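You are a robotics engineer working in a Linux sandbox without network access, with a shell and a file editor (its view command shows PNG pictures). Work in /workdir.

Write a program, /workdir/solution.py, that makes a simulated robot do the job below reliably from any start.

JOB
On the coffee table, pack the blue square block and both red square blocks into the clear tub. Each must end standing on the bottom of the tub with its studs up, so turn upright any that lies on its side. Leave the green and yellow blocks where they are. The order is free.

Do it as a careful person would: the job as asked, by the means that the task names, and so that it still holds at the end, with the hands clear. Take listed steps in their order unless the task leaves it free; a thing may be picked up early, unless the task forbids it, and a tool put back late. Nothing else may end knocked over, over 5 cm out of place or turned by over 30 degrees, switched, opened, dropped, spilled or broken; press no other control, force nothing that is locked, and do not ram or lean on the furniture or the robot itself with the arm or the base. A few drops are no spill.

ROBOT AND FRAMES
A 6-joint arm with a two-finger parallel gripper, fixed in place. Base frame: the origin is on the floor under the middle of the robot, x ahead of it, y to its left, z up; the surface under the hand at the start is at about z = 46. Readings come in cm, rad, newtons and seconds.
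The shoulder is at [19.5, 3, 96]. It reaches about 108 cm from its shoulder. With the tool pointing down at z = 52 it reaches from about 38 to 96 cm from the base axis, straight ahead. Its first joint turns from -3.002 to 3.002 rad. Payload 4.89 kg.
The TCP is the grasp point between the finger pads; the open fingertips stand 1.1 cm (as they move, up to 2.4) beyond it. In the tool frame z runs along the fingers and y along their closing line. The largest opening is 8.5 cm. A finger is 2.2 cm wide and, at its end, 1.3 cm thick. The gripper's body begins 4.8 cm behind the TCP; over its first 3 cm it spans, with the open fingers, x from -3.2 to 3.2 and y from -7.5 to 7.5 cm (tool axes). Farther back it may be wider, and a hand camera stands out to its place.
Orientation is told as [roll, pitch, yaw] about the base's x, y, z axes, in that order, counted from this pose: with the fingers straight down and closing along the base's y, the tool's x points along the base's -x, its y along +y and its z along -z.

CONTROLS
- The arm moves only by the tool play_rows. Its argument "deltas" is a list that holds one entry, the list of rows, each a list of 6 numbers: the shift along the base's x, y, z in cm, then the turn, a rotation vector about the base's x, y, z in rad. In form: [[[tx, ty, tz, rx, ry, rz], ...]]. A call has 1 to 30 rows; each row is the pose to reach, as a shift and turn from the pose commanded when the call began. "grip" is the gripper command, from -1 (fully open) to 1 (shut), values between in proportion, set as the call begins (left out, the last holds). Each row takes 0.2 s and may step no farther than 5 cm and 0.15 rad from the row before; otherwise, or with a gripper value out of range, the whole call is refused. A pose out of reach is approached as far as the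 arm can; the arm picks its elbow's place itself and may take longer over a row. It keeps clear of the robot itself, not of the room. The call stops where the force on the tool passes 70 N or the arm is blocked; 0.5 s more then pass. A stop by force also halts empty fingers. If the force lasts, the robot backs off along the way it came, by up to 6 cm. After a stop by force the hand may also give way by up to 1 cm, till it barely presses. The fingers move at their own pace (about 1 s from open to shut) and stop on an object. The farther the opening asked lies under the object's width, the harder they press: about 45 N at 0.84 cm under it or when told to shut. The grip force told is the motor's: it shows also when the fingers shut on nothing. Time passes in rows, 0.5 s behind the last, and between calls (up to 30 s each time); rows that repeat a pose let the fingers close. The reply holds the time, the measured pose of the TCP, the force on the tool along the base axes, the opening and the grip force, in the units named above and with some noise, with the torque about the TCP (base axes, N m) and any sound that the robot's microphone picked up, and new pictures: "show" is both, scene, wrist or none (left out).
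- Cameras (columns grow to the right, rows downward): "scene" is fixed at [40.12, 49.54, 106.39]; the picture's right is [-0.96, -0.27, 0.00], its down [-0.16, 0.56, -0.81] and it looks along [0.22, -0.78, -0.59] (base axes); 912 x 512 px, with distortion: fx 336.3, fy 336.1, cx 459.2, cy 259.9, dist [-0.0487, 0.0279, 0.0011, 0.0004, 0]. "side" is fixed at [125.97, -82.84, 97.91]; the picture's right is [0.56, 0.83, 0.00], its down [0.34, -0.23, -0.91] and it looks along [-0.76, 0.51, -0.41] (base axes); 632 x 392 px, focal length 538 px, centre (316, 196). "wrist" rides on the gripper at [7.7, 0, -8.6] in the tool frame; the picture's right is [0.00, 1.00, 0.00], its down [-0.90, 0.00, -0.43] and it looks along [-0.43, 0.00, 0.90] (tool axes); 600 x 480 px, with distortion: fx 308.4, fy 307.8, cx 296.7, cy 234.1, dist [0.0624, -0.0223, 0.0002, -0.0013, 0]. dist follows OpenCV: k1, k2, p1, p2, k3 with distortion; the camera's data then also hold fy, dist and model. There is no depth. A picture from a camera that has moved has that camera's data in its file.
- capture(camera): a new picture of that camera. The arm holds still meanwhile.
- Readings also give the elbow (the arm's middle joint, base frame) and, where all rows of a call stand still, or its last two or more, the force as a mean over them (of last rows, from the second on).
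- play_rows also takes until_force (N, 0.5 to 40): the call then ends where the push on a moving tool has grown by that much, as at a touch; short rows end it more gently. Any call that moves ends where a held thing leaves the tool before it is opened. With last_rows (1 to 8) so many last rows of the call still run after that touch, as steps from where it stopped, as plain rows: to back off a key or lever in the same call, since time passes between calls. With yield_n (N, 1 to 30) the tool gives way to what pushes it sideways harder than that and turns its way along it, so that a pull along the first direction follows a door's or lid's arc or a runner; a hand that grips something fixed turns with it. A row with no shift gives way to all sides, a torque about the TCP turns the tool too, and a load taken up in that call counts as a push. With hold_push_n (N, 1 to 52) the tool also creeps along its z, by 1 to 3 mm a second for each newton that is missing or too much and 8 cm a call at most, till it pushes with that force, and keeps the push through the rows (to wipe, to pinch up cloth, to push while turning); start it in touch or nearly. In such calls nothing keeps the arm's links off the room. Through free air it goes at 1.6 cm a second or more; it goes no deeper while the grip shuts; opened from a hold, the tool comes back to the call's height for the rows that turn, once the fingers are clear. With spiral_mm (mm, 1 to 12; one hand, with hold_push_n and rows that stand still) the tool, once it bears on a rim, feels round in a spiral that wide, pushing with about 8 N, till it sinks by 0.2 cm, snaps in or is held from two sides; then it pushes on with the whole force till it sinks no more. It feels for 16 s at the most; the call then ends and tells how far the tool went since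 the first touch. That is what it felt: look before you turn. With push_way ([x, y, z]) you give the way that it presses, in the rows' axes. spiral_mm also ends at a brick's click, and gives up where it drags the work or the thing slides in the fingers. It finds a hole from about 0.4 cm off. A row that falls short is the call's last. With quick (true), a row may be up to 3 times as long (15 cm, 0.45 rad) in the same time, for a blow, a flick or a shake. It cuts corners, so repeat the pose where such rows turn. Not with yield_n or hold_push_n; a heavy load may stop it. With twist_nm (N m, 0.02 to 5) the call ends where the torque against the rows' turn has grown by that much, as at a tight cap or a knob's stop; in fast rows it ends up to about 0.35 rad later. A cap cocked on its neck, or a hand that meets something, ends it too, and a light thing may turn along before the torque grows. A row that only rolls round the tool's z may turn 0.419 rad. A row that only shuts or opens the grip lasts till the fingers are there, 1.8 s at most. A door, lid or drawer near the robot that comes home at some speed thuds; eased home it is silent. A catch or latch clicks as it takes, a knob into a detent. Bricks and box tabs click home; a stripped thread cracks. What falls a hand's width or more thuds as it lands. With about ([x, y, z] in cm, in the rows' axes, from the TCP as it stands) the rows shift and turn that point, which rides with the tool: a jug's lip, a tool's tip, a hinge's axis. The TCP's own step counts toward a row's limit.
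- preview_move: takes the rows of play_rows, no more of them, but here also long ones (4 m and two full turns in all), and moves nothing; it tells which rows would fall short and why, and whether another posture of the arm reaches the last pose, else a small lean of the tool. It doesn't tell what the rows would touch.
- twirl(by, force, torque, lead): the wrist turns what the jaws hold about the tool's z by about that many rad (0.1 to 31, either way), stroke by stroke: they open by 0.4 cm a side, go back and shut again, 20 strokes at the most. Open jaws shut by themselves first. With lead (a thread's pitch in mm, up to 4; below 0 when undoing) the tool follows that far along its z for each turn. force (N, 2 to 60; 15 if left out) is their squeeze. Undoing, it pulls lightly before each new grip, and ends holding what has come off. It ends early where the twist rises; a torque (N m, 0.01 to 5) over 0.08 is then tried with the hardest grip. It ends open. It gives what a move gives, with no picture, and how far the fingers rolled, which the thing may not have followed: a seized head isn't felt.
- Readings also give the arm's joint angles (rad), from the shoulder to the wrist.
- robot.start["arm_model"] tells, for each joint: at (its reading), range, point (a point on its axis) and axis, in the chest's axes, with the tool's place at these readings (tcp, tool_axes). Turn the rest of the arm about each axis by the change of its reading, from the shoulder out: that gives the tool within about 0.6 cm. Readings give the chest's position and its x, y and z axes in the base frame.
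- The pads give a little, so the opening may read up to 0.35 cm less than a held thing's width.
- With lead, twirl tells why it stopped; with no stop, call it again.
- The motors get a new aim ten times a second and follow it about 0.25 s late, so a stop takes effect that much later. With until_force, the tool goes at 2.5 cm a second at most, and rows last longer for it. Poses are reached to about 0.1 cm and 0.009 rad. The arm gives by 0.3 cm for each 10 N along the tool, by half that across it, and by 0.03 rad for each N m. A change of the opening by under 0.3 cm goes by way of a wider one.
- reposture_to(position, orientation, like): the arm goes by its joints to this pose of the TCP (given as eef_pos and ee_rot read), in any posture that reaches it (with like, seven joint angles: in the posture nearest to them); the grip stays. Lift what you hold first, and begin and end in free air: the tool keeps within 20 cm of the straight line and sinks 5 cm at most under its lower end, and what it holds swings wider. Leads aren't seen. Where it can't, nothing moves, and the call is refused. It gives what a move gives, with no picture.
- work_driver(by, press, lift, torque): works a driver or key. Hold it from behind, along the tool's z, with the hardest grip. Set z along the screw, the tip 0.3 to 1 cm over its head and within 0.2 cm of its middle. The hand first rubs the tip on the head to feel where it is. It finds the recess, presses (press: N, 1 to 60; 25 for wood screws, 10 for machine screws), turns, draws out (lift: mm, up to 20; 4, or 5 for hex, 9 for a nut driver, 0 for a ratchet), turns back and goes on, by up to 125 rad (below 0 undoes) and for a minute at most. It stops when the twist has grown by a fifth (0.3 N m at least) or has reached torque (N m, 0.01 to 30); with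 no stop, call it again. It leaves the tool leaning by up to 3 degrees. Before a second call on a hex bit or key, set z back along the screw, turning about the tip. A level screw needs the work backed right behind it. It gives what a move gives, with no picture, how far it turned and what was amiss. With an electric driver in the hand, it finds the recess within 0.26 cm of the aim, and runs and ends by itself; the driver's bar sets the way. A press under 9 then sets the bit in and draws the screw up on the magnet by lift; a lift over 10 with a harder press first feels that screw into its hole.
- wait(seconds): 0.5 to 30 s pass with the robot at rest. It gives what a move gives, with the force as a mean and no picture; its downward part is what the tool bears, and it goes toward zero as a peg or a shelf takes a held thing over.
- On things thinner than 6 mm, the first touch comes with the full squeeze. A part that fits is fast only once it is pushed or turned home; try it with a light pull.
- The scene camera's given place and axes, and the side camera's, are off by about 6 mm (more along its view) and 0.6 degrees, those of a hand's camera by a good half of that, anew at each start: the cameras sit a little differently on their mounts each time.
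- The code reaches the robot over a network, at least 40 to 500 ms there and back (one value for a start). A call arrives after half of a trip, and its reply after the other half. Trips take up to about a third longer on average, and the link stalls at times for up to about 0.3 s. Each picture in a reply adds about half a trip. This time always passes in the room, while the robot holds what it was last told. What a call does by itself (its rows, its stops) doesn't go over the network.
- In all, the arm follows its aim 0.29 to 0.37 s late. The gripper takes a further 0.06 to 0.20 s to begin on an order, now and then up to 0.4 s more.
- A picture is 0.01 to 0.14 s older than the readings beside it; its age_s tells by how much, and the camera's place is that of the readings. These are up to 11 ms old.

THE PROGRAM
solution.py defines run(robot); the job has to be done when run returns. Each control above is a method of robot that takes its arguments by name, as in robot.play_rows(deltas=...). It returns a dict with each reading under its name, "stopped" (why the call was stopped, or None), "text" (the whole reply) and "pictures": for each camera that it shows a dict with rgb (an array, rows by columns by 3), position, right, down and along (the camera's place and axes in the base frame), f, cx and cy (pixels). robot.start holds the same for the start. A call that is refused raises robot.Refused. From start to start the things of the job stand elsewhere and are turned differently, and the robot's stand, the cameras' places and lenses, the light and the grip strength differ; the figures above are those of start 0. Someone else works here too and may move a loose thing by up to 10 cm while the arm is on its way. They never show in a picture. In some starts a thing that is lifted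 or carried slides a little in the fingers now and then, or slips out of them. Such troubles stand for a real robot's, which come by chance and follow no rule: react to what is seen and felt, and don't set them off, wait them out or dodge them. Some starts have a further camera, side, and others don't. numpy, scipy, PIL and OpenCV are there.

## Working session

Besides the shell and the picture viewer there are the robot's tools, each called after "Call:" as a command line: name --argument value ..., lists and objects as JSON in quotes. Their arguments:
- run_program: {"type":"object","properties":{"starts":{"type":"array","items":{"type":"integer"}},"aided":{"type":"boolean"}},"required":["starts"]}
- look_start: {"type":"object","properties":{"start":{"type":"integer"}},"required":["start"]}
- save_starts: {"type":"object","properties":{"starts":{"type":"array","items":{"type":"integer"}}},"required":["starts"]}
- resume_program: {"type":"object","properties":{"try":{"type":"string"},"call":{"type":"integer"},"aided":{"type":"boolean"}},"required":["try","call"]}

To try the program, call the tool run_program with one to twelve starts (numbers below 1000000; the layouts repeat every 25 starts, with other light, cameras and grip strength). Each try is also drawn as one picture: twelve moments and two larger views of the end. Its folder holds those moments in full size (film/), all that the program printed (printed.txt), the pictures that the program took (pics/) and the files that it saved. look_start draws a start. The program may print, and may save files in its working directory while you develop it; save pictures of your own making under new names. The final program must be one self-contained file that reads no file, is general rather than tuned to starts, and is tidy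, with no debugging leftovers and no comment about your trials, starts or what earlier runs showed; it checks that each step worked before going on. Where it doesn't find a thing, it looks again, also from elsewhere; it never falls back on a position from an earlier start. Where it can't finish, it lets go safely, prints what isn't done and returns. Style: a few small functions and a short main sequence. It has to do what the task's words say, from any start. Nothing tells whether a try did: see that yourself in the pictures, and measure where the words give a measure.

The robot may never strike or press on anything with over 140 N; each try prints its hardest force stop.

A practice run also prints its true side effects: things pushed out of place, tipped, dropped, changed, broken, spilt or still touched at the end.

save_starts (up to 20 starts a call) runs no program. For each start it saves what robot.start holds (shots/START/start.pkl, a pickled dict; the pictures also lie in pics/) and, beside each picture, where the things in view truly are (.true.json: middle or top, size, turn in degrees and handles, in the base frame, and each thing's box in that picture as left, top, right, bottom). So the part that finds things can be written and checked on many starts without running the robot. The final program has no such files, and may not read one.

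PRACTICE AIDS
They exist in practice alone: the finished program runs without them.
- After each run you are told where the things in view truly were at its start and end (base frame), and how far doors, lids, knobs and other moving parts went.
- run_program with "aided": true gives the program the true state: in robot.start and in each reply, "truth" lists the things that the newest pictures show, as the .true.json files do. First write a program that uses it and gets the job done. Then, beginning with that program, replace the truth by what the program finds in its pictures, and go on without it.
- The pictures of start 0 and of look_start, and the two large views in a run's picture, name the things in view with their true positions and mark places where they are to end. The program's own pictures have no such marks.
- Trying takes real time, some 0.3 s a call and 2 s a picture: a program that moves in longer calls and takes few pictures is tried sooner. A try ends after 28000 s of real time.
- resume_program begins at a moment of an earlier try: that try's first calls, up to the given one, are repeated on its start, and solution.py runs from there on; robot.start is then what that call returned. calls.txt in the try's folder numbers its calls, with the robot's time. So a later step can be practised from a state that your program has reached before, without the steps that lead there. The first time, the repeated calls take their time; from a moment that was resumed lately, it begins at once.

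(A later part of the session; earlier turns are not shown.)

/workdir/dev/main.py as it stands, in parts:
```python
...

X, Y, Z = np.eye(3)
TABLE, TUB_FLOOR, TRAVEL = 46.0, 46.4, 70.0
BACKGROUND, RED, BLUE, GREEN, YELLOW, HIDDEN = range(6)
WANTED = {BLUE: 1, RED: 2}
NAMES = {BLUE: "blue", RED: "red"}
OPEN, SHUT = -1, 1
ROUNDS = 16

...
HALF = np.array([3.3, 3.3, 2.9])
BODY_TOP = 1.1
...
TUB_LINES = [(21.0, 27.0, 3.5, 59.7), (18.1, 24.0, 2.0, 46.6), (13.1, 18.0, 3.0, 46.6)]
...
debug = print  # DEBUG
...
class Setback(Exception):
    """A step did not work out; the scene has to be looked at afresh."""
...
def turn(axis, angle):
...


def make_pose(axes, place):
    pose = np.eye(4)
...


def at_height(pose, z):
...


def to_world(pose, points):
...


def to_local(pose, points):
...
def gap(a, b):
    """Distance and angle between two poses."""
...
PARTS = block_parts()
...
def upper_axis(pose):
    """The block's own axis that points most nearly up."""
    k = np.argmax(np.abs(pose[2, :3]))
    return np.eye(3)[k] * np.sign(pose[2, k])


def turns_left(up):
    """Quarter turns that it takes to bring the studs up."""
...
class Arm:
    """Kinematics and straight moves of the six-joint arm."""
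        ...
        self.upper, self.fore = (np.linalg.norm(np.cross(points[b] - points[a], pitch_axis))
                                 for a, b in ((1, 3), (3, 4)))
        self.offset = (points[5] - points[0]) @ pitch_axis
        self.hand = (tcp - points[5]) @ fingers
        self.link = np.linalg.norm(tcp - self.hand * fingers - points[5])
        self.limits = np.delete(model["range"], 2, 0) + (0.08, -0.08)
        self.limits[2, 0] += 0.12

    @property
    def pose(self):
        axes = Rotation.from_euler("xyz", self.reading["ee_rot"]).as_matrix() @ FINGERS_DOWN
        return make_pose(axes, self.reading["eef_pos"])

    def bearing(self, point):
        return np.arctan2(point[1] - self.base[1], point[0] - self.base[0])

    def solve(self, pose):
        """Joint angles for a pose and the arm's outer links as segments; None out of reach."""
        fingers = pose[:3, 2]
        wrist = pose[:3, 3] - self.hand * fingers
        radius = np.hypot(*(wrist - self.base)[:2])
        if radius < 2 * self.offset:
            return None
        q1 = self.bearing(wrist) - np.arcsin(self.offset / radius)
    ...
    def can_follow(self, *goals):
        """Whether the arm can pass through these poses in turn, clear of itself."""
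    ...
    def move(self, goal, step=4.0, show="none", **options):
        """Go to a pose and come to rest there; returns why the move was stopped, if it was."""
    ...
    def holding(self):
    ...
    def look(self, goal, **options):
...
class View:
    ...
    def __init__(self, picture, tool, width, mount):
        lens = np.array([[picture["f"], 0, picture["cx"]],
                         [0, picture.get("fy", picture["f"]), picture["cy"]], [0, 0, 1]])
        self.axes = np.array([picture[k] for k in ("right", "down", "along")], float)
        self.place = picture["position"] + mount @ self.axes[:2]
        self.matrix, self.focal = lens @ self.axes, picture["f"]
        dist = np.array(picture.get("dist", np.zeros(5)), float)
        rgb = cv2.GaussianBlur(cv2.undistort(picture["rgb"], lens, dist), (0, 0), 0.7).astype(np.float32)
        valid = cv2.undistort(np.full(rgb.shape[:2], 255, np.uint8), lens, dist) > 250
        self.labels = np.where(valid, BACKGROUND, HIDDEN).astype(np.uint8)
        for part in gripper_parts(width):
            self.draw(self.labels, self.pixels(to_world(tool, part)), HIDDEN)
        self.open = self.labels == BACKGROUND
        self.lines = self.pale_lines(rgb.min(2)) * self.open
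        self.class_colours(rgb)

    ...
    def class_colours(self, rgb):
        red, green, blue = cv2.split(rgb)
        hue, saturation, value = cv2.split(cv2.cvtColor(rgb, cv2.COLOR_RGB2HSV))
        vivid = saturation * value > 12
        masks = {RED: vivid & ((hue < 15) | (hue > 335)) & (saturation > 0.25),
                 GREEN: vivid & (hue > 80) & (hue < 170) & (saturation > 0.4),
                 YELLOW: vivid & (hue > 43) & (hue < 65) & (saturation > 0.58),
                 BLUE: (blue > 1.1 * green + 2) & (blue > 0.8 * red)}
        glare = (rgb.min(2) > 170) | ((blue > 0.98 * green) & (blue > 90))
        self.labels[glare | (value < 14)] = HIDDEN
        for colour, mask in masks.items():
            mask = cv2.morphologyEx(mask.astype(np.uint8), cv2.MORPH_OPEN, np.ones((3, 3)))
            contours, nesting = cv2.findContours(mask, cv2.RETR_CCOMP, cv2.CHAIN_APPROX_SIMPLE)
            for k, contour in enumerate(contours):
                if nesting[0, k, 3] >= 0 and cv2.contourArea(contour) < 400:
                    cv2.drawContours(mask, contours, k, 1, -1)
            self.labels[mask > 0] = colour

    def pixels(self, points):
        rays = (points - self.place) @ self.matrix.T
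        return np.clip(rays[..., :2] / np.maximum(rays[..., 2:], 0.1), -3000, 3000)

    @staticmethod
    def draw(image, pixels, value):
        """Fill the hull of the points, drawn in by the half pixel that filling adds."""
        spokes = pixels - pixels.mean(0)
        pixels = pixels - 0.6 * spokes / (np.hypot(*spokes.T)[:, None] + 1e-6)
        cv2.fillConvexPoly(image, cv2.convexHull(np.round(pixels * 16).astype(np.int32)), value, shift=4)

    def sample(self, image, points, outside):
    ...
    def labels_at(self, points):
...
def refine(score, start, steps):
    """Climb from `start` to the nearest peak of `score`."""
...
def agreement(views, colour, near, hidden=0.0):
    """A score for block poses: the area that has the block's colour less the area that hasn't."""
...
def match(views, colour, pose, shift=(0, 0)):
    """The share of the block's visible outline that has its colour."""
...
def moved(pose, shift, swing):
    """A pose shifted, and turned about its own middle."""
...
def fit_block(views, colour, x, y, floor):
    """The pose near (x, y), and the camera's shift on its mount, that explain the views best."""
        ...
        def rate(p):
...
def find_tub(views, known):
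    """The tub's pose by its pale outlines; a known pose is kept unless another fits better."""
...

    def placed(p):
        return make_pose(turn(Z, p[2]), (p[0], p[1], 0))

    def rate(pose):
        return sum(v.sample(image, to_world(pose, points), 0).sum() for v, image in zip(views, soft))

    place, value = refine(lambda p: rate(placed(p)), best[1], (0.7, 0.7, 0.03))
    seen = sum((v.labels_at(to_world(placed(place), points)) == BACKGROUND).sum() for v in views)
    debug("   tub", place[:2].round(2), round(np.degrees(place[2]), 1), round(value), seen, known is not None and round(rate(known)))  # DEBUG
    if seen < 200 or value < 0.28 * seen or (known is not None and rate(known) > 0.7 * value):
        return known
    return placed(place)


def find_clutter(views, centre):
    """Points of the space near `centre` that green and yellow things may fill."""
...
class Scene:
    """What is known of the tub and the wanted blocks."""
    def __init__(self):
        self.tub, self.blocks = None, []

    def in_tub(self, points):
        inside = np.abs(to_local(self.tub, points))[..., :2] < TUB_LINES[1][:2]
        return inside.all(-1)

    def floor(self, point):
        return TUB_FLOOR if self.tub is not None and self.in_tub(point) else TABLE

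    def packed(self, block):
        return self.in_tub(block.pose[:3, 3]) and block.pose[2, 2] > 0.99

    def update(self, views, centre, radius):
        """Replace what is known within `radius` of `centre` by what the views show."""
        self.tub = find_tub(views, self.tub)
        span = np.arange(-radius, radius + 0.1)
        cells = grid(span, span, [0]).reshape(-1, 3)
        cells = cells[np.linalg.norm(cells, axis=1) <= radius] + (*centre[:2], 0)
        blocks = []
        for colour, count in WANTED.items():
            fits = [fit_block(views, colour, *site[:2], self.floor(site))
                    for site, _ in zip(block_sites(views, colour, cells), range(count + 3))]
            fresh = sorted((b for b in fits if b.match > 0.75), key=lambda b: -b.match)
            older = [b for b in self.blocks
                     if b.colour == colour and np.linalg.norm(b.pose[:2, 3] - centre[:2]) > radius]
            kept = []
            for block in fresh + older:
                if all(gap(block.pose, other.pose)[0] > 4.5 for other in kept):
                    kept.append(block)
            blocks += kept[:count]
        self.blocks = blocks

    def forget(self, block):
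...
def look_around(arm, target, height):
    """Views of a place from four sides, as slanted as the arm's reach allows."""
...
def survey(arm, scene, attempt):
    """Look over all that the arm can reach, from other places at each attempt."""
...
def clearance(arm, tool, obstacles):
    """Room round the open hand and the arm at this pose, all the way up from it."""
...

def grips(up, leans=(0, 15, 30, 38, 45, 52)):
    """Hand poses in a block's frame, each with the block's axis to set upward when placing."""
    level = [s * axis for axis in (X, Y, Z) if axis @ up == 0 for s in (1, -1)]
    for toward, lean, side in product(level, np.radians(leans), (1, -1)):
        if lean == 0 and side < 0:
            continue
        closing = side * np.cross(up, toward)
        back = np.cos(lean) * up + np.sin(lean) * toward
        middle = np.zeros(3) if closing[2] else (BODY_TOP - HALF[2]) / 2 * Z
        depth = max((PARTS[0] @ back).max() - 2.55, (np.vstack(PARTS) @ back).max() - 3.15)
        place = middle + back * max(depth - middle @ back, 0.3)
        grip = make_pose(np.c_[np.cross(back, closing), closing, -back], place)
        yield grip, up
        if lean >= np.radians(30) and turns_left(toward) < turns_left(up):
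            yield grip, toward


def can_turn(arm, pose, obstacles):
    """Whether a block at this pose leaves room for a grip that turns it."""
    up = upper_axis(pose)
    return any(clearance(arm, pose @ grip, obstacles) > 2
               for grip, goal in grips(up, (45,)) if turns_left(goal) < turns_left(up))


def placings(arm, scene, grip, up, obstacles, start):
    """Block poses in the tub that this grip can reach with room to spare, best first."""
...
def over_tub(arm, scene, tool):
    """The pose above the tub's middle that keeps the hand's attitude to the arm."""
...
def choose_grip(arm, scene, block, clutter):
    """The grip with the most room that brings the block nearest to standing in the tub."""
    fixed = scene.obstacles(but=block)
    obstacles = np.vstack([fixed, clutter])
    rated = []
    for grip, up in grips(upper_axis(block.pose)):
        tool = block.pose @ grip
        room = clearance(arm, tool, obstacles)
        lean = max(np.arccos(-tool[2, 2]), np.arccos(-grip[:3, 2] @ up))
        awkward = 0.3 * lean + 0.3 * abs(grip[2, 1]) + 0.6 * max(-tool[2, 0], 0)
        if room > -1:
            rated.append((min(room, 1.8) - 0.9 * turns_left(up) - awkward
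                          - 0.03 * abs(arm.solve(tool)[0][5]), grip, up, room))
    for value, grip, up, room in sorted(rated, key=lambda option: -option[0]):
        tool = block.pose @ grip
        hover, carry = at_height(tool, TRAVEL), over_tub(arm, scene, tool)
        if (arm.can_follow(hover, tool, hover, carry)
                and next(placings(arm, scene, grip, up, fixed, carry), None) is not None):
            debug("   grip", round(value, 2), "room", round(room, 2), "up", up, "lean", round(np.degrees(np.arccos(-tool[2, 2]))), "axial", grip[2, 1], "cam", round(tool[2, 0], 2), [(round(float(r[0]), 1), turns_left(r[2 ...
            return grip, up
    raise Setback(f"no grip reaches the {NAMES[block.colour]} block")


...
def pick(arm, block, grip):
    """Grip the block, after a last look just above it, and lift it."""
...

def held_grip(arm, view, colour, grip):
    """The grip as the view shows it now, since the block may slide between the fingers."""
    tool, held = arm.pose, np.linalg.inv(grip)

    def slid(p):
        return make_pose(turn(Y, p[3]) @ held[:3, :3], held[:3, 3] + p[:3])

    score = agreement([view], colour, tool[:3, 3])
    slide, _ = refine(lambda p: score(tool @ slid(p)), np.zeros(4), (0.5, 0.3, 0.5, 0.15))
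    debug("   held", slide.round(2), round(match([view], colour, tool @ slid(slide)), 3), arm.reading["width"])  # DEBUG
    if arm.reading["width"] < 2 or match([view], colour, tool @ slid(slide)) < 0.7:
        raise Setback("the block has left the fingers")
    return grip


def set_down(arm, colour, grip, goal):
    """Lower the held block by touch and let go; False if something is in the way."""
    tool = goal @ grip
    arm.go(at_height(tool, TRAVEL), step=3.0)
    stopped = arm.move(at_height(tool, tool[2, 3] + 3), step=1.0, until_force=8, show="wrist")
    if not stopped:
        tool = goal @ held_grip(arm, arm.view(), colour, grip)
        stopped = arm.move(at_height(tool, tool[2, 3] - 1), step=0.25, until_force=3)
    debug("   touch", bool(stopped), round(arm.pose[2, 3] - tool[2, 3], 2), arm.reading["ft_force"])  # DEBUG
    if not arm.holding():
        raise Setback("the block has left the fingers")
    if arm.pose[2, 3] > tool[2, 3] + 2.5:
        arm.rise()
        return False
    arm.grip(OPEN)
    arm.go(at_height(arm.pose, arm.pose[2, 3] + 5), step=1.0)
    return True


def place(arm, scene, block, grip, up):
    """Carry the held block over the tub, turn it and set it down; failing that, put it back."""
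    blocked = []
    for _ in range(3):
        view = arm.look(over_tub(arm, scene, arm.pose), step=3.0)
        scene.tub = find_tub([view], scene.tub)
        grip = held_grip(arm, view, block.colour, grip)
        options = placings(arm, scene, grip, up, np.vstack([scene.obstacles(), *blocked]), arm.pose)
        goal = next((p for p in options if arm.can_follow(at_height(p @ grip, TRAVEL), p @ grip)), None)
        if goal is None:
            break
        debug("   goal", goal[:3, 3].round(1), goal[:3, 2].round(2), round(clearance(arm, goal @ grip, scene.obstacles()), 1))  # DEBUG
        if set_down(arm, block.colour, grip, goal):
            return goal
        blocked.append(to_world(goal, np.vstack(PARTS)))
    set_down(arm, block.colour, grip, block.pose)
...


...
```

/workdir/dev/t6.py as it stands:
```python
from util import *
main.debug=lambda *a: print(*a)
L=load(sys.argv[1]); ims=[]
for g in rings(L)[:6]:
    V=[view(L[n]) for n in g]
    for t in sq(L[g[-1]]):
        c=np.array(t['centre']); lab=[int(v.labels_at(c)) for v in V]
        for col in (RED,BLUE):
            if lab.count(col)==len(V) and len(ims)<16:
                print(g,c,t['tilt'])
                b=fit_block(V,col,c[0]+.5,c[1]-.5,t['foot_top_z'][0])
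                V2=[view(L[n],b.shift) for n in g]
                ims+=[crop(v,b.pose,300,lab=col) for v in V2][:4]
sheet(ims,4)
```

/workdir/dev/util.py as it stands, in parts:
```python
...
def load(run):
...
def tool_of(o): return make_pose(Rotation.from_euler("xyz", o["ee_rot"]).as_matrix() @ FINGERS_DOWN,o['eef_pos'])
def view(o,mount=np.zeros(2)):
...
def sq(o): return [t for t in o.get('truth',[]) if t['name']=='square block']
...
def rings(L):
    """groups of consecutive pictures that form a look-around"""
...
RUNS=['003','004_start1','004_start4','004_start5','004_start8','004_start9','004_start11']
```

View /workdir/pics/m1.png

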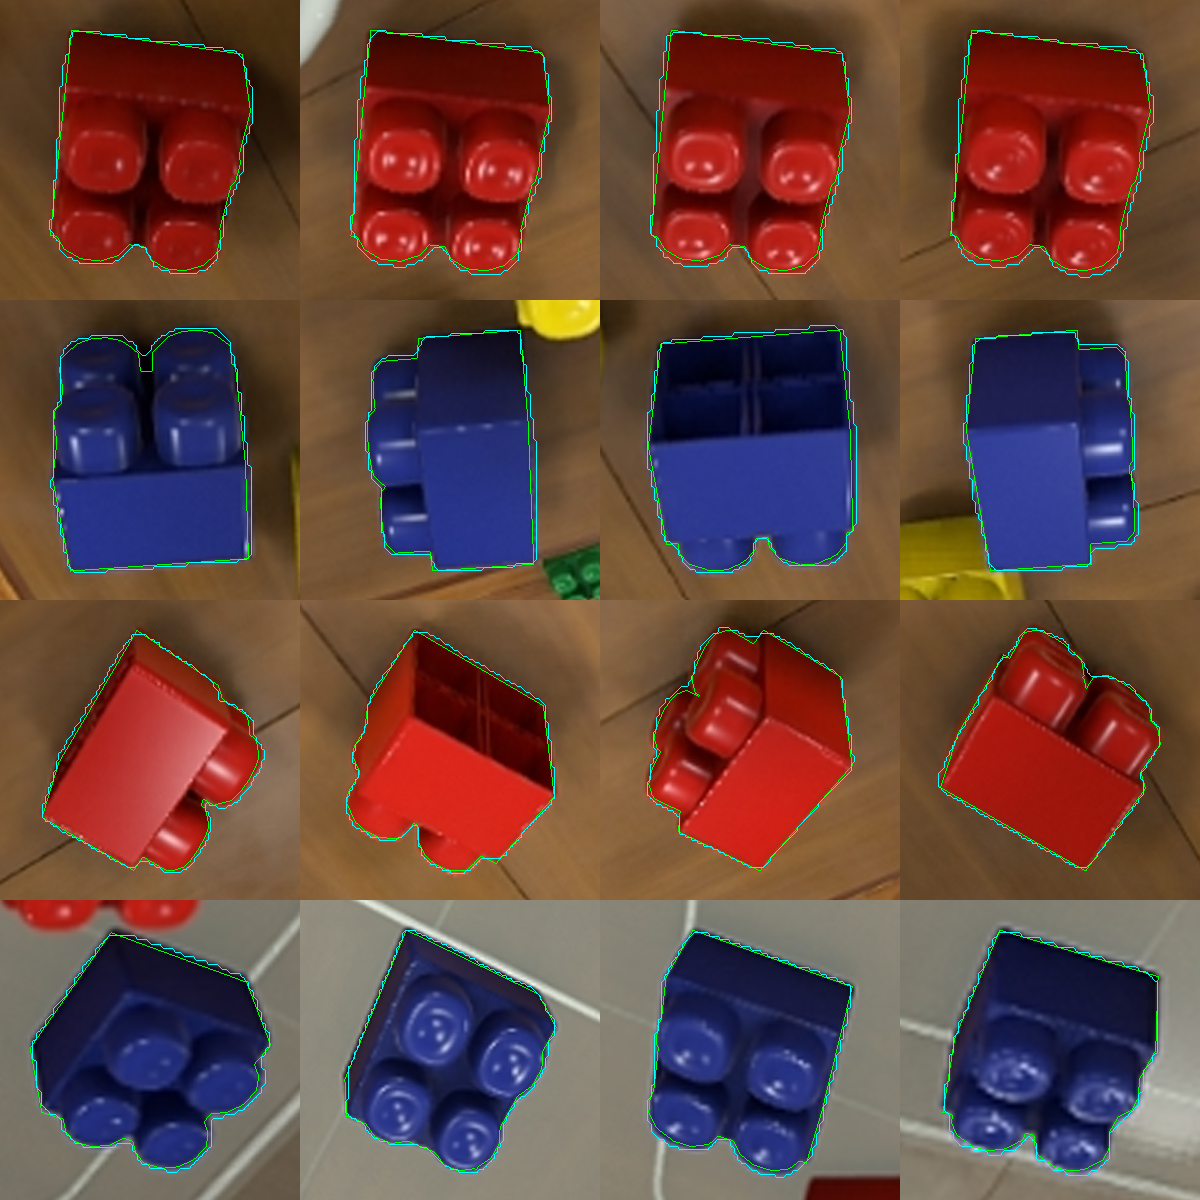

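```bash
cd /workdir/dev && cp main.py main_v1.py && python3 - <<'EOF'
s=open('main.py').read()
s=s.replace("""                    cv2.drawContours(mask, contours, k, 1, -1)
            self.labels[mask > 0] = colour
""","""                    cv2.drawContours(mask, contours, k, 1, -1)
            self.labels[self.trimmed(mask, rgb) if colour in WANTED else mask > 0] = colour

    @staticmethod
    def trimmed(mask, rgb):
        \"\"\"The mask without the edge pixels that look more like its surroundings than its inside.\"\"\"
        inner, outer = cv2.erode(mask, np.ones((5, 5))), 1 - cv2.dilate(mask, np.ones((3, 3)))
        unlike = []
        for zone in (inner, outer):
            weight = zone[..., None].astype(np.float32)
            mean = cv2.blur(rgb * weight, (9, 9)) / (cv2.blur(weight, (9, 9))[..., None] + 1e-4)
            unlike.append(np.linalg.norm(rgb - mean, axis=2))
        return (inner > 0) | ((mask > 0) & (unlike[0] < unlike[1]))
""")
open('main.py','w').write(s)
EOF
python3 t6.py 004_start9; (python3 t5.py 003 004_start1 004_start4 > /tmp/a1 & python3 t5.py 004_start5 004_start8 004_start9 004_start11 > /tmp/a2; wait; cat /tmp/a1 /tmp/a2)
```

```text
[10, 11, 12, 13] [ 50.3 -14.4  48.9] 0
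   fit red [ 50.27 -14.49  48.9 ] [0. 0. 1.] 0.993 [-0.04 -0.05] margin 2.9 free 0.1 [ 0.12  0.01 -0.  ]
[31, 32, 33, 34] [ 74.1 -13.   49.3] 90
   fit blue [ 74.06 -13.09  49.3 ] [ 0.48 -0.88  0.  ] 0.993 [-0.05 -0.11] margin 5.0 free 0.1 [ 0.02 -0.01 -0.01]
[50, 51, 52, 53] [ 86.4 -32.   49.3] 90
   fit red [ 86.27 -32.01  49.3 ] [-0.35 -0.94  0.  ] 0.988 [-0.06 -0.11] margin 4.8 free 0.0 [0.01 0.01 0.01]
[69, 70, 71, 72] [ 33.8 -42.6  49.3] 0
   fit blue [ 33.68 -42.64  49.3 ] [0. 0. 1.] 0.993 [-0.08 -0.09] margin 2.0 free 0.0 [ 0.01 -0.    0.01]
003 22 wrong 0.0 err 0.36 yaw 2.3 match 0.917 0.952 margin 3.0 3.4 free 0.5 shift [-0.02 -0.15] [0.02 0.03] s/fit 1.9
004_start1 10 wrong 0.0 err 0.18 yaw 1.6 match 0.967 0.981 margin 3.9 4.55 free 0.4 shift [-0.32  0.37] [0.02 0.04] s/fit 2.2
004_start4 19 wrong 0.0 err 0.18 yaw 1.1 match 0.887 0.98 margin 3.4 4.4 free 0.4 shift [-0.09  0.08] [0.02 0.04] s/fit 1.5
004_start5 6 wrong 0.0 err 0.11 yaw 1.3 match 0.975 0.986 margin 3.5 4.4 free 0.1 shift [0.18 0.32] [0.03 0.02] s/fit 2.1
004_start8 8 wrong 0.0 err 0.3 yaw 1.1 match 0.93 0.964 margin 2.9 3.7 free 0.2 shift [-0.   -0.16] [0.03 0.02] s/fit 1.9
004_start9 6 wrong 0.0 err 0.13 yaw 0.6 match 0.988 0.993 margin 2.0 3.3499999999999996 free 0.1 shift [-0.06 -0.08] [0.02 0.03] s/fit 2.0
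004_start11 13 wrong 0.0 err 0.17 yaw 1.3 match 0.96 0.976 margin 3.3 4.1 free 0.2 shift [0.44 0.05] [0.04 0.03] s/fit 2.0
```

View /workdir/pics/m1.png

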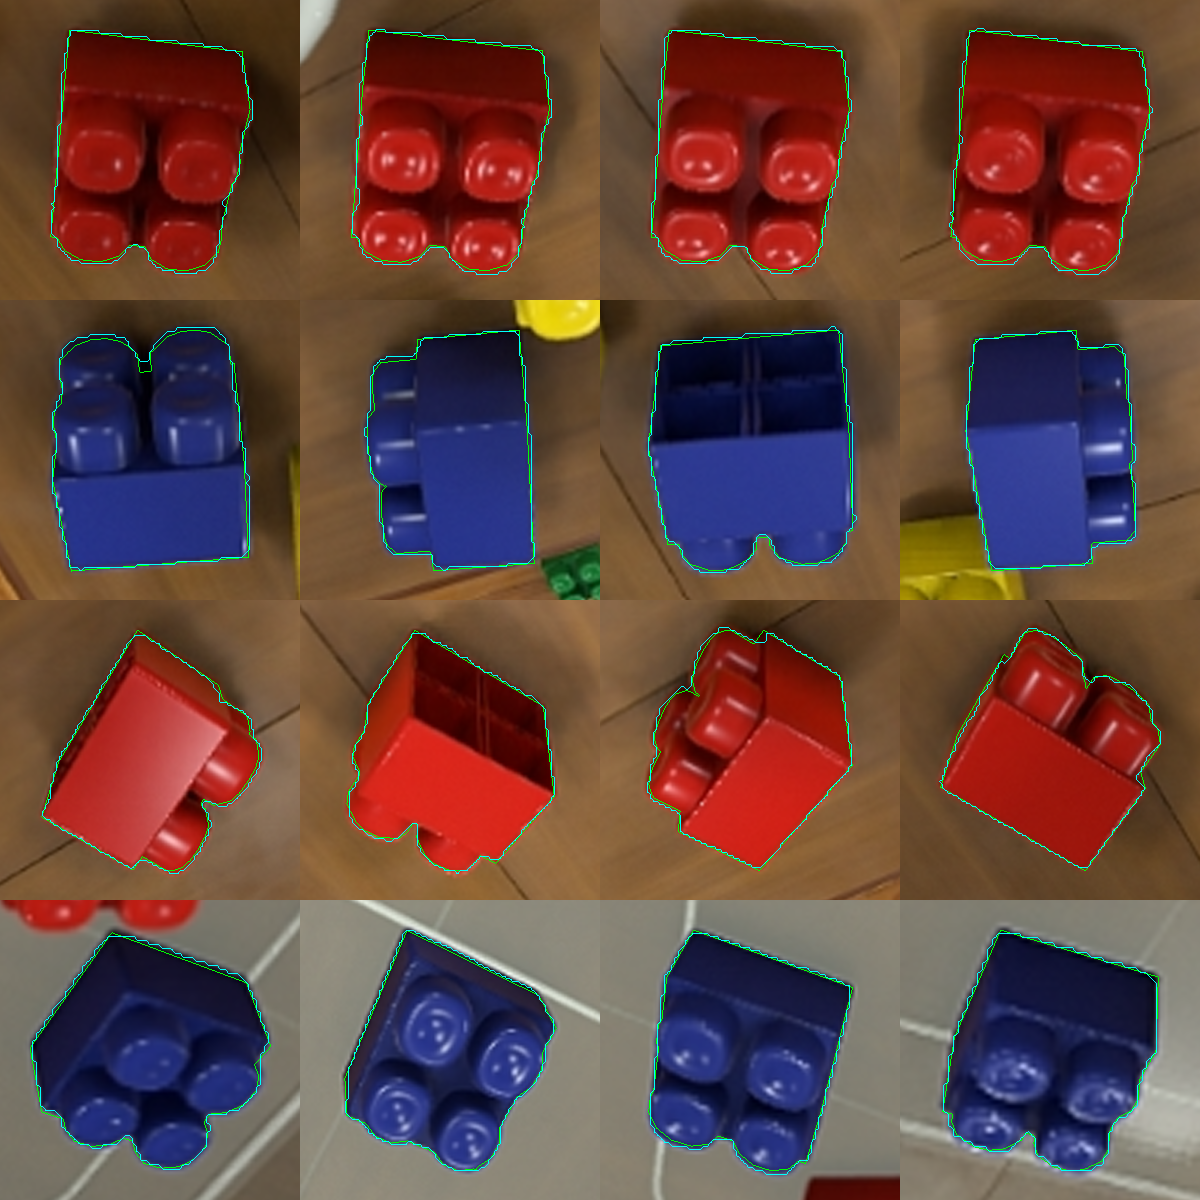

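```bash
cd /workdir/dev && cat > t7.py <<'EOF'
# reconstruct nominal grips for in-hand pictures and cache them
from util import *
main.debug=lambda *a: None
out=[]
for r in (sys.argv[1:] or RUNS):
    L=load(r); ns=sorted(L); R=rings(L); ends={g[-1]:g for g in R}
    for i,n in enumerate(ns):
        o=L[n]
        if not(o['width']>8 and o['eef_pos'][2]<62 and i+1<len(ns) and 2<L[ns[i+1]]['width']<8): continue
        g=[g for g in R if g[-1]<n][-1]; V=[view(L[k]) for k in g]
        tool=tool_of(o); tool[2,3]-=8
        t=min(sq(o),key=lambda t:np.linalg.norm(t['centre']-tool[:3,3])); c=np.array(t['centre'])
        lab=[int(v.labels_at(c)) for v in V]; col=RED if lab.count(RED)>lab.count(BLUE) else BLUE
        b=fit_block(V,col,c[0],c[1],t['foot_top_z'][0]); grip=np.linalg.inv(b.pose)@tool
        for k in ns[i+1:]:
            if L[k]['width']>8: break
            out.append((r,k,col,grip,b.shift,L[k]))
pickle.dump(out,open('/workdir/dev/held.pkl','wb')); print(len(out))
EOF
python3 t7.py
cat > t8.py <<'EOF'
from util import *
H=pickle.load(open('held.pkl','rb')); ims=[]
hid=float(sys.argv[1])
for r,k,col,grip,shift,o in H:
    v=view(o,shift); tool=tool_of(o); held=np.linalg.inv(grip)
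    if not sq(o): print(r,k,'none'); continue
    t=min(sq(o),key=lambda t:np.linalg.norm(t['centre']-tool[:3,3]))
    def slid(p): return tool@make_pose(turn(Y,p[3])@held[:3,:3],held[:3,3]+p[:3])
    score=agreement([v],col,tool[:3,3],hid); t0=time.time()
    fits=[refine(lambda p:score(slid(p)),(0,0,0,a),(.7,.2,.7,.15)) for a in np.radians([0,-30,30,-60,60,-90,90])]
    p,val=max(fits,key=lambda f:f[1]); p0,val0=fits[0]
    def err(p):
        P=slid(p); return np.linalg.norm(P[:3,3]-t['centre']).round(1), round(np.degrees(np.arccos(P[2,2]))-t['tilt'])
    print(r[-7:],k,col,'nom',*err(np.zeros(4)),'| loc',*err(p0),'| best',*err(p),'p',p[:3].round(1),round(np.degrees(p[3])),'gain',round(val0-score(slid(np.zeros(4))),1),round(val-val0,1),'m',match([v],col,slid(p)).round(2))
EOF
python3 t8.py 0.3
```

```text
58
003 32 1 nom 0.3 -1 | loc 0.7 3 | best 0.7 3 p [-0.3 -0.1  1. ] 4 gain 4.5 0.0 m 0.97
003 34 1 nom 0.4 0 | loc 0.6 4 | best 0.6 4 p [-0.3 -0.   0.9] 4 gain 4.7 0.0 m 0.94
003 55 2 nom 0.2 0 | loc 0.6 0 | best 0.6 0 p [-0.2 -0.3  0.7] -90 gain 4.5 0.0 m 0.98
003 57 2 nom 0.2 -1 | loc 0.6 -1 | best 0.6 -1 p [-0.2 -0.3  0.7] -91 gain 3.9 0.1 m 1.0
003 87 2 nom 0.2 1 | loc 0.7 4 | best 0.7 4 p [-0.3 -0.2  0.7] 4 gain 3.5 0.0 m 0.98
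003 89 2 nom 0.3 -1 | loc 1.0 4 | best 0.9 1 p [-0.3 -0.2  0.8] 2 gain 5.0 0.1 m 0.97
003 110 1 nom 0.2 0 | loc 0.7 -1 | best 0.7 -1 p [ 0.  -0.1  0.5] -1 gain 2.7 0.0 m 0.99
003 112 1 nom 0.2 0 | loc 0.7 -1 | best 0.7 -1 p [ 0.  -0.1  0.6] -1 gain 3.2 0.0 m 1.0
003 133 1 nom 0.3 0 | loc 0.5 1 | best 0.6 -3 p [-0.5 -0.   0.6] -3 gain 2.5 0.0 m 0.98
003 135 1 nom 0.3 2 | loc 0.7 4 | best 0.8 3 p [-0.4  0.   0.8] 2 gain 4.3 0.1 m 0.97
_start1 21 1 nom 0.2 0 | loc 0.3 2 | best 0.3 2 p [ 0.2  0.3 -0.2] 2 gain 6.0 0.0 m 0.99
_start1 23 1 nom 0.2 0 | loc 0.3 2 | best 0.3 2 p [ 0.2  0.3 -0.3] 2 gain 5.8 0.0 m 0.99
_start1 42 2 nom 0.4 -2 | loc 0.4 -2 | best 0.3 3 p [-0.1  0.4  0. ] 89 gain 5.9 0.3 m 0.99
_start1 44 2 nom 0.4 -3 | loc 0.3 -3 | best 0.3 2 p [-0.2  0.4  0.1] 89 gain 5.4 1.0 m 0.99
_start1 62 1 nom 0.0 0 | loc 0.3 2 | best 0.3 1 p [ 0.1  0.2 -0.1] -1 gain 2.8 0.0 m 0.99
_start1 64 1 nom 0.0 -1 | loc 0.2 8 | best 0.2 8 p [0.1 0.1 0.1] 9 gain 4.5 0.0 m 0.98
_start1 85 2 nom 0.2 0 | loc 0.2 2 | best 0.2 -1 p [-0.1  0.2 -0.2] -1 gain 4.6 0.1 m 0.99
_start1 87 2 nom 0.2 1 | loc 0.1 1 | best 0.1 1 p [-0.   0.1 -0.2] 0 gain 2.7 0.0 m 0.89
_start4 21 1 nom 0.7 -1 | loc 0.2 5 | best 0.2 5 p [-0.1  0.1  0.7] 6 gain 3.7 0.0 m 0.99
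_start4 23 1 nom 0.8 0 | loc 0.0 3 | best 0.0 3 p [0.  0.1 0.7] 3 gain 4.3 0.0 m 0.99
_start4 54 2 nom 0.2 0 | loc 0.3 -2 | best 0.2 -2 p [ 0.  -0.1  0.2] 1 gain 2.8 0.0 m 0.99
_start4 56 2 nom 0.2 0 | loc 0.2 -1 | best 0.3 -2 p [ 0.  -0.2  0.2] 1 gain 2.8 0.0 m 0.99
_start4 73 2 nom 4.0 -61 | loc 0.6 -77 | best 0.2 -2 p [-2.   0.   3.6] 59 gain 12.0 1.8 m 0.99
_start4 75 2 nom 4.0 -59 | loc 0.6 -44 | best 0.1 -2 p [-2.1  0.   3.5] 60 gain 12.0 1.9 m 0.96
_start4 92 1 nom 0.8 -1 | loc 0.1 -1 | best 0.1 -1 p [0.2 0.2 0.8] -91 gain 5.0 0.1 m 0.99
_start4 94 1 nom 1.5 -1 | loc 0.1 -1 | best 0.0 -1 p [0.3 0.1 1.4] -89 gain 8.8 0.0 m 0.99
_start4 111 1 nom 0.2 0 | loc 0.1 1 | best 0.1 -2 p [0.  0.  0.2] -2 gain 2.1 0.1 m 0.99
_start4 113 1 nom 1.1 0 | loc 0.1 4 | best 0.1 4 p [ 0.7 -0.1  0.7] -5 gain 15.6 0.0 m 0.98
_start4 134 2 nom 0.2 0 | loc 0.1 0 | best 0.1 0 p [0.1 0.  0.2] 0 gain 3.2 0.0 m 0.99
_start4 136 2 nom 0.2 0 | loc 0.2 0 | best 0.2 0 p [0.1 0.  0.3] 0 gain 3.5 0.0 m 0.99
_start4 153 2 nom 0.2 0 | loc 0.1 -3 | best 0.1 -1 p [0.2 0.1 0.2] -1 gain 4.5 0.1 m 0.99
_start4 155 2 nom 0.8 -2 | loc 0.1 -1 | best 0.1 -1 p [0.6 0.1 0.6] 1 gain 11.8 0.0 m 0.99
_start5 21 1 nom 0.1 0 | loc 0.3 3 | best 0.3 3 p [-0.1  0.3  0.1] 2 gain 4.2 0.0 m 0.99
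_start5 23 1 nom 0.1 0 | loc 0.2 3 | best 0.2 3 p [-0.1  0.3  0.1] 2 gain 3.5 0.0 m 0.99
_start5 41 2 nom 0.1 0 | loc 0.2 0 | best 0.2 0 p [-0.1  0.2  0. ] 0 gain 2.3 0.0 m 0.98
_start5 43 2 nom 0.2 -1 | loc 0.2 0 | best 0.2 0 p [-0.1  0.   0.1] 1 gain 1.2 0.0 m 0.99
_start5 61 1 nom 0.1 0 | loc 0.2 -2 | best 0.2 -2 p [-0.   0.2  0.1] -2 gain 2.0 0.0 m 0.99
_start5 63 1 nom 0.0 1 | loc 0.2 1 | best 0.2 1 p [0.1 0.2 0. ] -1 gain 3.1 0.0 m 0.99
_start8 21 1 nom 0.3 0 | loc 0.7 3 | best 0.7 3 p [-0.2  0.1  0.9] 3 gain 4.8 0.0 m 0.96
_start8 23 1 nom 0.3 0 | loc 0.7 3 | best 0.7 3 p [-0.2  0.1  1. ] 3 gain 4.9 0.0 m 0.98
_start8 40 2 nom 0.5 -8 | loc 0.5 -6 | best 0.6 0 p [-0.6  0.1  0.9] 9 gain 4.4 0.4 m 0.97
_start8 42 2 nom 0.8 -13 | loc 0.7 -2 | best 0.7 -2 p [-0.5  0.1  1.4] 11 gain 7.8 0.0 m 0.99
_start8 77 1 nom 0.4 0 | loc 0.6 -3 | best 0.6 -2 p [-0.6  0.3  0.4] -2 gain 3.7 0.0 m 0.99
_start8 79 1 nom 0.5 1 | loc 0.7 1 | best 0.7 1 p [-0.6  0.2  0.4] -1 gain 4.5 0.0 m 0.99
_start9 21 1 nom 0.5 0 | loc 0.3 3 | best 0.3 2 p [-0.3  0.1 -0.6] 2 gain 10.9 0.1 m 1.0
_start9 23 1 nom 0.5 0 | loc 0.2 2 | best 0.2 2 p [-0.3  0.1 -0.6] 2 gain 9.6 0.0 m 1.0
_start9 41 2 nom 0.2 0 | loc 0.3 3 | best 0.4 -1 p [ 0.  -0.1 -0.5] -1 gain 5.5 0.1 m 0.99
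_start9 43 2 nom 0.1 0 | loc 0.1 4 | best 0.2 1 p [ 0.1  0.  -0.3] 1 gain 2.6 0.2 m 0.99
_start9 60 1 nom 0.2 0 | loc 0.3 1 | best 0.3 1 p [ 0.  -0.1 -0.3] -1 gain 3.2 0.0 m 0.99
_start9 62 1 nom 0.2 0 | loc 0.2 5 | best 0.2 5 p [-0.1 -0.2 -0.2] 5 gain 3.1 0.0 m 0.97
start11 20 1 nom 0.2 -1 | loc 0.3 1 | best 0.3 1 p [ 0.3  0.1 -0. ] 2 gain 3.6 0.0 m 0.98
start11 22 1 nom 0.3 0 | loc 0.3 1 | best 0.3 2 p [ 0.2  0.2 -0. ] 3 gain 4.0 0.1 m 0.99
start11 40 2 nom 0.3 0 | loc 0.2 -1 | best 0.2 1 p [-0.   0.3 -0.4] 0 gain 7.8 0.0 m 0.99
start11 42 2 nom 0.3 0 | loc 0.1 2 | best 0.1 0 p [ 0.   0.2 -0.3] 0 gain 4.2 0.1 m 0.93
start11 72 1 nom 0.2 0 | loc 0.2 -2 | best 0.2 -2 p [ 0.2  0.2 -0. ] -2 gain 2.8 0.0 m 1.0
start11 75 1 nom 0.2 0 | loc 0.2 -1 | best 0.3 -1 p [ 0.   0.3 -0. ] -1 gain 3.7 0.0 m 1.0
start11 93 1 nom 0.2 0 | loc 0.3 1 | best 0.3 1 p [ 0.1  0.4 -0.3] 1 gain 7.0 0.0 m 0.98
start11 95 1 nom 0.1 2 | loc 0.3 3 | best 0.3 3 p [ 0.   0.4 -0.3] -3 gain 4.8 0.0 m 0.98
```

```bash
cd /workdir/dev && cat > t9.py <<'EOF'
from util import *
H=pickle.load(open('held.pkl','rb')); ims=[]
last=[]; main.debug=lambda *a: last.append(a)
for r,k,col,grip,shift,o in H:
    if o['eef_pos'][2]<66: continue
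    T=[t for t in o['truth'] if 'tub' in t['name']]
    if not T: continue
    t=T[0]; v=view(o,shift)
    c=t['centre']; 
    known=make_pose(turn(Z,np.radians(t['yaw'])),(c[0],c[1],0))
    k2=make_pose(turn(Z,np.radians(t['yaw']+90)),(c[0],c[1],0))
    find_tub([v],known); a=last[-1]; find_tub([v],k2); b=last[-1]
    print(r[-7:],k,'err',np.linalg.norm(a[1]-c[:2]).round(1),round((a[2]-t['yaw']+45)%90-45),'value',a[3],'seen',a[4],'known',max(a[5],b[5]),'ratio',round(a[3]/a[4],2))
EOF
python3 t9.py
```

```text
Traceback (most recent call last):
  File "/workdir/dev/t9.py", line 9, in <module>
    c=t['centre'];
      ~^^^^^^^^^^
KeyError: 'centre'
```

```bash
cd /workdir/dev && python3 - <<'EOF'
from util import *
H=pickle.load(open('held.pkl','rb'))
for t in H[0][-1]['truth']:
    print(t)
EOF
```

```text
{'name': 'square block', 'centre': [77.7, -9.5, 49.3], 'size': [6.6, 6.6, 5.8], 'yaw': -152.0, 'tilt': 90, 'foot_top_z': [46.0, 52.6]}
{'name': 'tub', 'top': [46.1, -44.1, 46.4], 'size': [37.7, 49.7], 'yaw': -138.0}
{'name': 'square block', 'centre': [89.9, -28.4, 49.3], 'size': [6.6, 6.6, 5.8], 'yaw': 159.0, 'tilt': 90, 'foot_top_z': [46.0, 52.6]}
{'name': 'square block', 'centre': [46.2, -43.7, 69.9], 'size': [6.6, 6.6, 5.8], 'yaw': -48.0, 'tilt': 1, 'foot_top_z': [67.0, 72.9]}
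{'name': 'table tub', 'centre': [46.1, -44.1, 53.1], 'size': [43.3, 57.3, 14.3], 'yaw': -138.0, 'tilt': 0, 'foot_top_z': [46.0, 60.3], 'handles': [[27.3, -23.6, 59.2], [64.9, -64.7, 59.2]]}
{'name': 'one-stud block', 'centre': [62.3, -23.4, 47.6], 'size': [3.3, 3.3, 5.8], 'yaw': -160.0, 'tilt': 90, 'foot_top_z': [46.0, 49.3]}
{'name': 'two-stud block', 'centre': [68.0, -23.4, 48.9], 'size': [6.6, 3.3, 5.8], 'yaw': -154.0, 'tilt': 0, 'foot_top_z': [46.0, 51.8]}
{'name': 'one-stud block', 'centre': [75.8, -26.1, 52.9], 'size': [3.3, 3.3, 5.8], 'yaw': 177.0, 'tilt': 0, 'foot_top_z': [50.0, 55.8]}
{'name': 'two-stud block', 'centre': [74.1, -26.0, 48.9], 'size': [6.6, 3.3, 5.8], 'yaw': 177.0, 'tilt': 0, 'foot_top_z': [46.0, 51.8]}
```

```bash
cd /workdir/dev && sed -i "s/if 'tub' in t\['name'\]\]/if t['name']=='table tub']/" t9.py && python3 t9.py
```

```text
003 32 err 0.1 1 value 61 seen 149 known 60 ratio 0.41
003 55 err 0.3 1 value 74 seen 131 known 62 ratio 0.56
003 87 err 0.2 1 value 121 seen 178 known 112 ratio 0.68
003 110 err 0.2 1 value 60 seen 140 known 54 ratio 0.43
003 133 err 0.2 1 value 121 seen 180 known 110 ratio 0.67
_start1 21 err 7.6 1 value 78 seen 98 known 66 ratio 0.8
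_start1 42 err 0.3 0 value 78 seen 120 known 73 ratio 0.65
_start1 62 err 110.4 11 value 100 seen 0 known 72 ratio inf
_start1 85 err 0.6 1 value 112 seen 177 known 86 ratio 0.63
_start4 21 err 8.7 0 value 84 seen 92 known 69 ratio 0.91
_start4 54 err 0.4 0 value 106 seen 184 known 92 ratio 0.58
_start4 73 err 0.3 0 value 124 seen 175 known 112 ratio 0.71
_start4 92 err 7.9 0 value 82 seen 123 known 72 ratio 0.67
_start4 111 err 0.2 0 value 115 seen 152 known 108 ratio 0.76
_start4 134 err 0.3 0 value 108 seen 172 known 97 ratio 0.63
_start4 153 err 0.4 0 value 118 seen 169 known 100 ratio 0.7
_start5 21 err 1.5 1 value 75 seen 107 known 71 ratio 0.7
_start5 41 err 0.4 1 value 100 seen 100 known 85 ratio 1.0
_start5 61 err 0.3 1 value 118 seen 161 known 102 ratio 0.73
_start8 21 err 0.6 0 value 85 seen 124 known 87 ratio 0.69
_start8 40 err 0.3 -1 value 107 seen 114 known 104 ratio 0.94
_start8 77 err 0.2 -1 value 127 seen 33 known 120 ratio 3.85
_start9 21 err 1.7 -1 value 69 seen 90 known 64 ratio 0.77
_start9 41 err 0.3 0 value 105 seen 57 known 97 ratio 1.84
_start9 60 err 0.2 0 value 82 seen 73 known 80 ratio 1.12
start11 20 err 0.3 1 value 75 seen 125 known 63 ratio 0.6
start11 40 err 0.6 0 value 101 seen 143 known 74 ratio 0.71
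start11 72 err 4.8 0 value 55 seen 159 known 59 ratio 0.35
start11 93 err 0.4 0 value 110 seen 170 known 99 ratio 0.65/workdir/dev/t9.py:13: RuntimeWarning: divide by zero encountered in scalar divide
  print(r[-7:],k,'err',np.linalg.norm(a[1]-c[:2]).round(1),round((a[2]-t['yaw']+45)%90-45),'value',a[3],'seen',a[4],'known',max(a[5],b[5]),'ratio',round(a[3]/a[4],2))
```

```bash
cd /workdir/dev && python3 - <<'EOF'
s=open('main.py').read()
def rep(a,b,cnt=1):
    global s
    assert s.count(a)==cnt,(a,s.count(a))
    s=s.replace(a,b)
rep("ROUNDS = 16","ROUNDS = 24")
rep("""X, Y, Z = np.eye(3)
""","""X, Y, Z = np.eye(3)
FACES = (Z, X, -X, Y, -Y, -Z)
""")
rep("""    k = np.argmax(np.abs(pose[2, :3]))
    return np.eye(3)[k] * np.sign(pose[2, k])
""","""    return max(FACES, key=lambda axis: pose[2, :3] @ axis)
""")
# calibration
rep("""        self.place = picture["position"] + mount @ self.axes[:2]
""","""        self.position, self.mount = np.array(picture["position"]), mount
""")
rep("""    @staticmethod
    def pale_lines(pale):""","""    @property
    def place(self):
        return self.position + self.mount @ self.axes[:2]

    @staticmethod
    def pale_lines(pale):""")
rep("""    seen = sum((v.labels_at(to_world(placed(place), points)) == BACKGROUND).sum() for v in views)
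""","""    seen = sum(v.sample(v.open, to_world(placed(place), points), False).sum() for v in views)
""")
rep("if seen < 200 or value < 0.28 * seen or (known is not None and rate(known) > 0.7 * value):",
    "if seen < 120 or value < 0.28 * seen or (known is not None and rate(known) > 0.65 * value):")
rep("""        self.tub, self.blocks = None, []
""","""        self.tub, self.blocks, self.tried = None, [], []
""")
rep("""        self.tub = find_tub(views, self.tub)
        span""","""        if self.tub is None or np.linalg.norm(self.tub[:2, 3] - centre[:2]) < radius + 15:
            self.tub = find_tub(views, self.tub)
        span""")
a=s.index("def grips(up"); b=s.index("def can_turn")
s=s[:a]+'''def grips(up, leans=(0, 15, 30, 38, 45, 52)):
    """Hand poses, in a block's frame, that grip it while its axis `up` points up."""
    level = [axis for axis in FACES if axis @ up == 0]
    for toward, lean, side in product(level, np.radians(leans), (1, -1)):
        if lean > 0 or side > 0:
            closing = side * np.cross(up, toward)
            back = np.cos(lean) * up + np.sin(lean) * toward
            middle = np.zeros(3) if closing[2] else (BODY_TOP - HALF[2]) / 2 * Z
            depth = max((PARTS[0] @ back).max() - 2.62, (PARTS @ back).max() - 3.15)
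            place = middle + back * max(depth - middle @ back, 0.3)
            yield make_pose(np.c_[np.cross(back, closing), closing, -back], place)


def faces(grip):
    """The block's axes that this grip can bring to point up, the studs first."""
    return [axis for axis in FACES if -grip[:3, 2] @ axis > 0.48]


'''+s[b:]
rep("""               for grip, goal in grips(up, (45,)) if turns_left(goal) < turns_left(up))""",
"""               for grip in grips(up, (45,)) if turns_left(faces(grip)[0]) < turns_left(up))""")
rep("""    for grip, up in grips(upper_axis(block.pose)):
        tool = block.pose @ grip
        room = clearance(arm, tool, obstacles)
        lean = max(np.arccos(-tool[2, 2]), np.arccos(-grip[:3, 2] @ up))
        awkward = 0.3 * lean + 0.3 * abs(grip[2, 1]) + 0.6 * max(-tool[2, 0], 0)
        if room > -1:
            rated.append((min(room, 1.8) - 0.9 * turns_left(up) - awkward
                          - 0.03 * abs(arm.solve(tool)[0][5]), grip, up, room))
""","""    for grip in grips(upper_axis(block.pose)):
        tool = block.pose @ grip
        room = clearance(arm, tool, obstacles)
        tries = sum(np.all(np.less(gap(tool, other), (1, 0.1))) for other in scene.tried)
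        for up in faces(grip) if room > -1 else ():
            lean = np.arccos(min(-tool[2, 2], -grip[:3, 2] @ up, 1))
            awkward = 0.3 * (lean + abs(grip[2, 1]) + 2 * max(-tool[2, 0], 0) + abs(arm.solve(tool)[0][5]) / 10)
            rated.append((min(room, 1.8) - 0.9 * (turns_left(up) + tries) - awkward, grip, up, room))
""")
rep("""            return grip, up
    raise""","""            scene.tried.append(tool)
            return grip
    raise""")
a=s.index("def held_grip("); b=s.index("def set_down")
s=s[:a]+'''def held_grip(arm, view, colour, grip):
    """The grip as the view shows it now, since the block may slide between the fingers."""
    tool, held = arm.pose, np.linalg.inv(grip)
    score = agreement([view], colour, tool[:3, 3], hidden=0.3)

    def slid(p):
        return moved(held, p[:3], p[3] * Y)

    fits = [refine(lambda p: score(tool @ slid(p)) - 0.7 * abs(p[3]), (0, 0, 0, swing), (0.7, 0.2, 0.7, 0.15))
            for swing in np.radians(np.arange(-90, 91, 30))]
    now = slid(max(fits, key=lambda fit: fit[1])[0])
    debug("   held", max(fits, key=lambda fit: fit[1])[0].round(2), round(match([view], colour, tool @ now), 3), arm.reading["width"])  # DEBUG
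    if arm.reading["width"] < 2:
        raise Setback("the block has left the fingers")
    changed = np.any(np.greater(gap(now, held), (1.2, 0.2))) and match([view], colour, tool @ now) > 0.8
    return np.linalg.inv(now) if changed else grip


'''+s[b:]
a=s.index("def place(")
s=s[:a]+'''def place(arm, scene, block, grip):
    """Carry the held block over the tub, turn it and set it down; failing that, put it back."""
    blocked = []
    for _ in range(3):
        view = arm.look(over_tub(arm, scene, arm.pose), step=3.0)
        grip = held_grip(arm, view, block.colour, grip)
        if find_tub([view], scene.tub) is not scene.tub:
            scene.tub = find_tub(look_around(arm, scene.middle, 42), scene.tub)
        obstacles = np.vstack([scene.obstacles(), *blocked])
        options = (pose for up in faces(grip) for pose in placings(arm, scene, grip, up, obstacles, arm.pose))
        goal = next((p for p in options if arm.can_follow(at_height(p @ grip, TRAVEL), p @ grip)), None)
        if goal is None:
            break
        debug("   goal", goal[:3, 3].round(1), goal[:3, 2].round(2), round(clearance(arm, goal @ grip, scene.obstacles()), 1))  # DEBUG
        if set_down(arm, block.colour, grip, goal):
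            return goal
        blocked.append(to_world(goal, np.vstack(PARTS)))
    set_down(arm, block.colour, grip, block.pose)
    raise Setback("there was no room in the tub")


def advance(arm, scene, block):
    """Bring one block a step nearer to standing in the tub."""
    site = block.pose[:3, 3]
    views = look_around(arm, site, 32)
    scene.update(views, site, 16)
    block = next((b for b in scene.blocks if np.linalg.norm(b.pose[:3, 3] - site) < 4), None)
    if block is None or scene.packed(block):
        return
    if len(views) > 2 and block.match > 0.88:
        arm.mount += block.shift
    grip = choose_grip(arm, scene, block, find_clutter(views, site))
    pick(arm, block, grip)
    scene.forget(block)
    goal = place(arm, scene, block, grip)
    view = arm.look(at_height(arm.pose, arm.pose[2, 3] + 3))
    debug("   placed", round(match([view], block.colour, goal), 3))  # DEBUG
    if match([view], block.colour, goal) < 0.7:
        raise Setback("the block did not stay where it was set down")
    scene.blocks.append(block._replace(pose=goal))


def all_packed(arm, scene):
    """Look into the tub from all sides to see whether the job is done."""
    scene.update(look_around(arm, scene.middle, 42), scene.middle, 28)
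    return not scene.unpacked()


def let_go(arm):
    """Open the hand and lift it clear; a block still in it is first lowered till it rests."""
    if arm.holding():
        arm.move(at_height(arm.pose, TABLE + 2), step=0.5, until_force=3)
    arm.grip(OPEN)
    arm.move(at_height(arm.pose, max(arm.pose[2, 3], TRAVEL)), step=2.0)


def run(robot):
    arm, scene = Arm(robot), Scene()
    setbacks = 0
    for attempt in range(ROUNDS):
        try:
            if not scene.complete():
                survey(arm, scene, attempt)
            todo = scene.todo()
            if todo:
                advance(arm, scene, todo[setbacks // 3 % len(todo)])
            elif scene.complete() and all_packed(arm, scene):
                print("All three blocks stand in the tub, studs up.")
                return
        except (Setback, robot.Refused) as setback:
            print("Looking again:", setback)
            setbacks += 1
            let_go(arm)
    print("Not seen standing in the tub:", ", ".join(scene.unpacked()))
'''
rep("""    def in_tub(self, points):""","""    @property
    def middle(self):
        return self.tub[:3, 3] + TUB_FLOOR * Z

    def complete(self):
        return self.tub is not None and len(self.blocks) == sum(WANTED.values())

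    def in_tub(self, points):""")
rep("""        inside = np.abs(to_local(self.tub, points))[..., :2] < TUB_LINES[1][:2]
        return inside.all(-1)

    def floor(self, point):
        return TUB_FLOOR if self.tub is not None and self.in_tub(point) else TABLE

    def packed(self, block):
        return self.in_tub(block.pose[:3, 3]) and block.pose[2, 2] > 0.99
""","""        return self.tub is not None and np.all(np.abs(to_local(self.tub, point))[:2] < TUB_LINES[1][:2])

    def floor(self, point):
        return TUB_FLOOR if self.in_tub(point) else TABLE

    def packed(self, block):
        pose = block.pose
        return self.in_tub(pose[:3, 3]) and pose[2, 2] > 0.99 and pose[2, 3] < TUB_FLOOR + HALF[2] + 0.8

    def todo(self):
        \"\"\"The blocks still to be handled: those in the tub first, then those that stand upright.\"\"\"
        blocks = [b for b in self.blocks if self.tub is not None and not self.packed(b)]
        return sorted(blocks, key=lambda b: (not self.in_tub(b.pose[:3, 3]), -b.pose[2, 2]))

    def unpacked(self):
        \"\"\"The names of the wanted blocks that are not known to be packed.\"\"\"
        done = [b.colour for b in self.blocks if self.packed(b)]
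        return [f"a {NAMES[colour]} block" for colour in WANTED for _ in range(done.count(colour), WANTED[colour])]
""")
rep("def in_tub(self, points):","def in_tub(self, point):")
open('main.py','w').write(s)
EOF
python3 t9.py 2>&1 | awk '{print $1,$2,$4,$7,$9,$11,$13}' | column -c 160
```

```text
Traceback (most recent call last):
  File "<stdin>", line 177, in <module>
  File "<stdin>", line 4, in rep
AssertionError: ('    def in_tub(self, points):', 0)
bash: column: command not found
```

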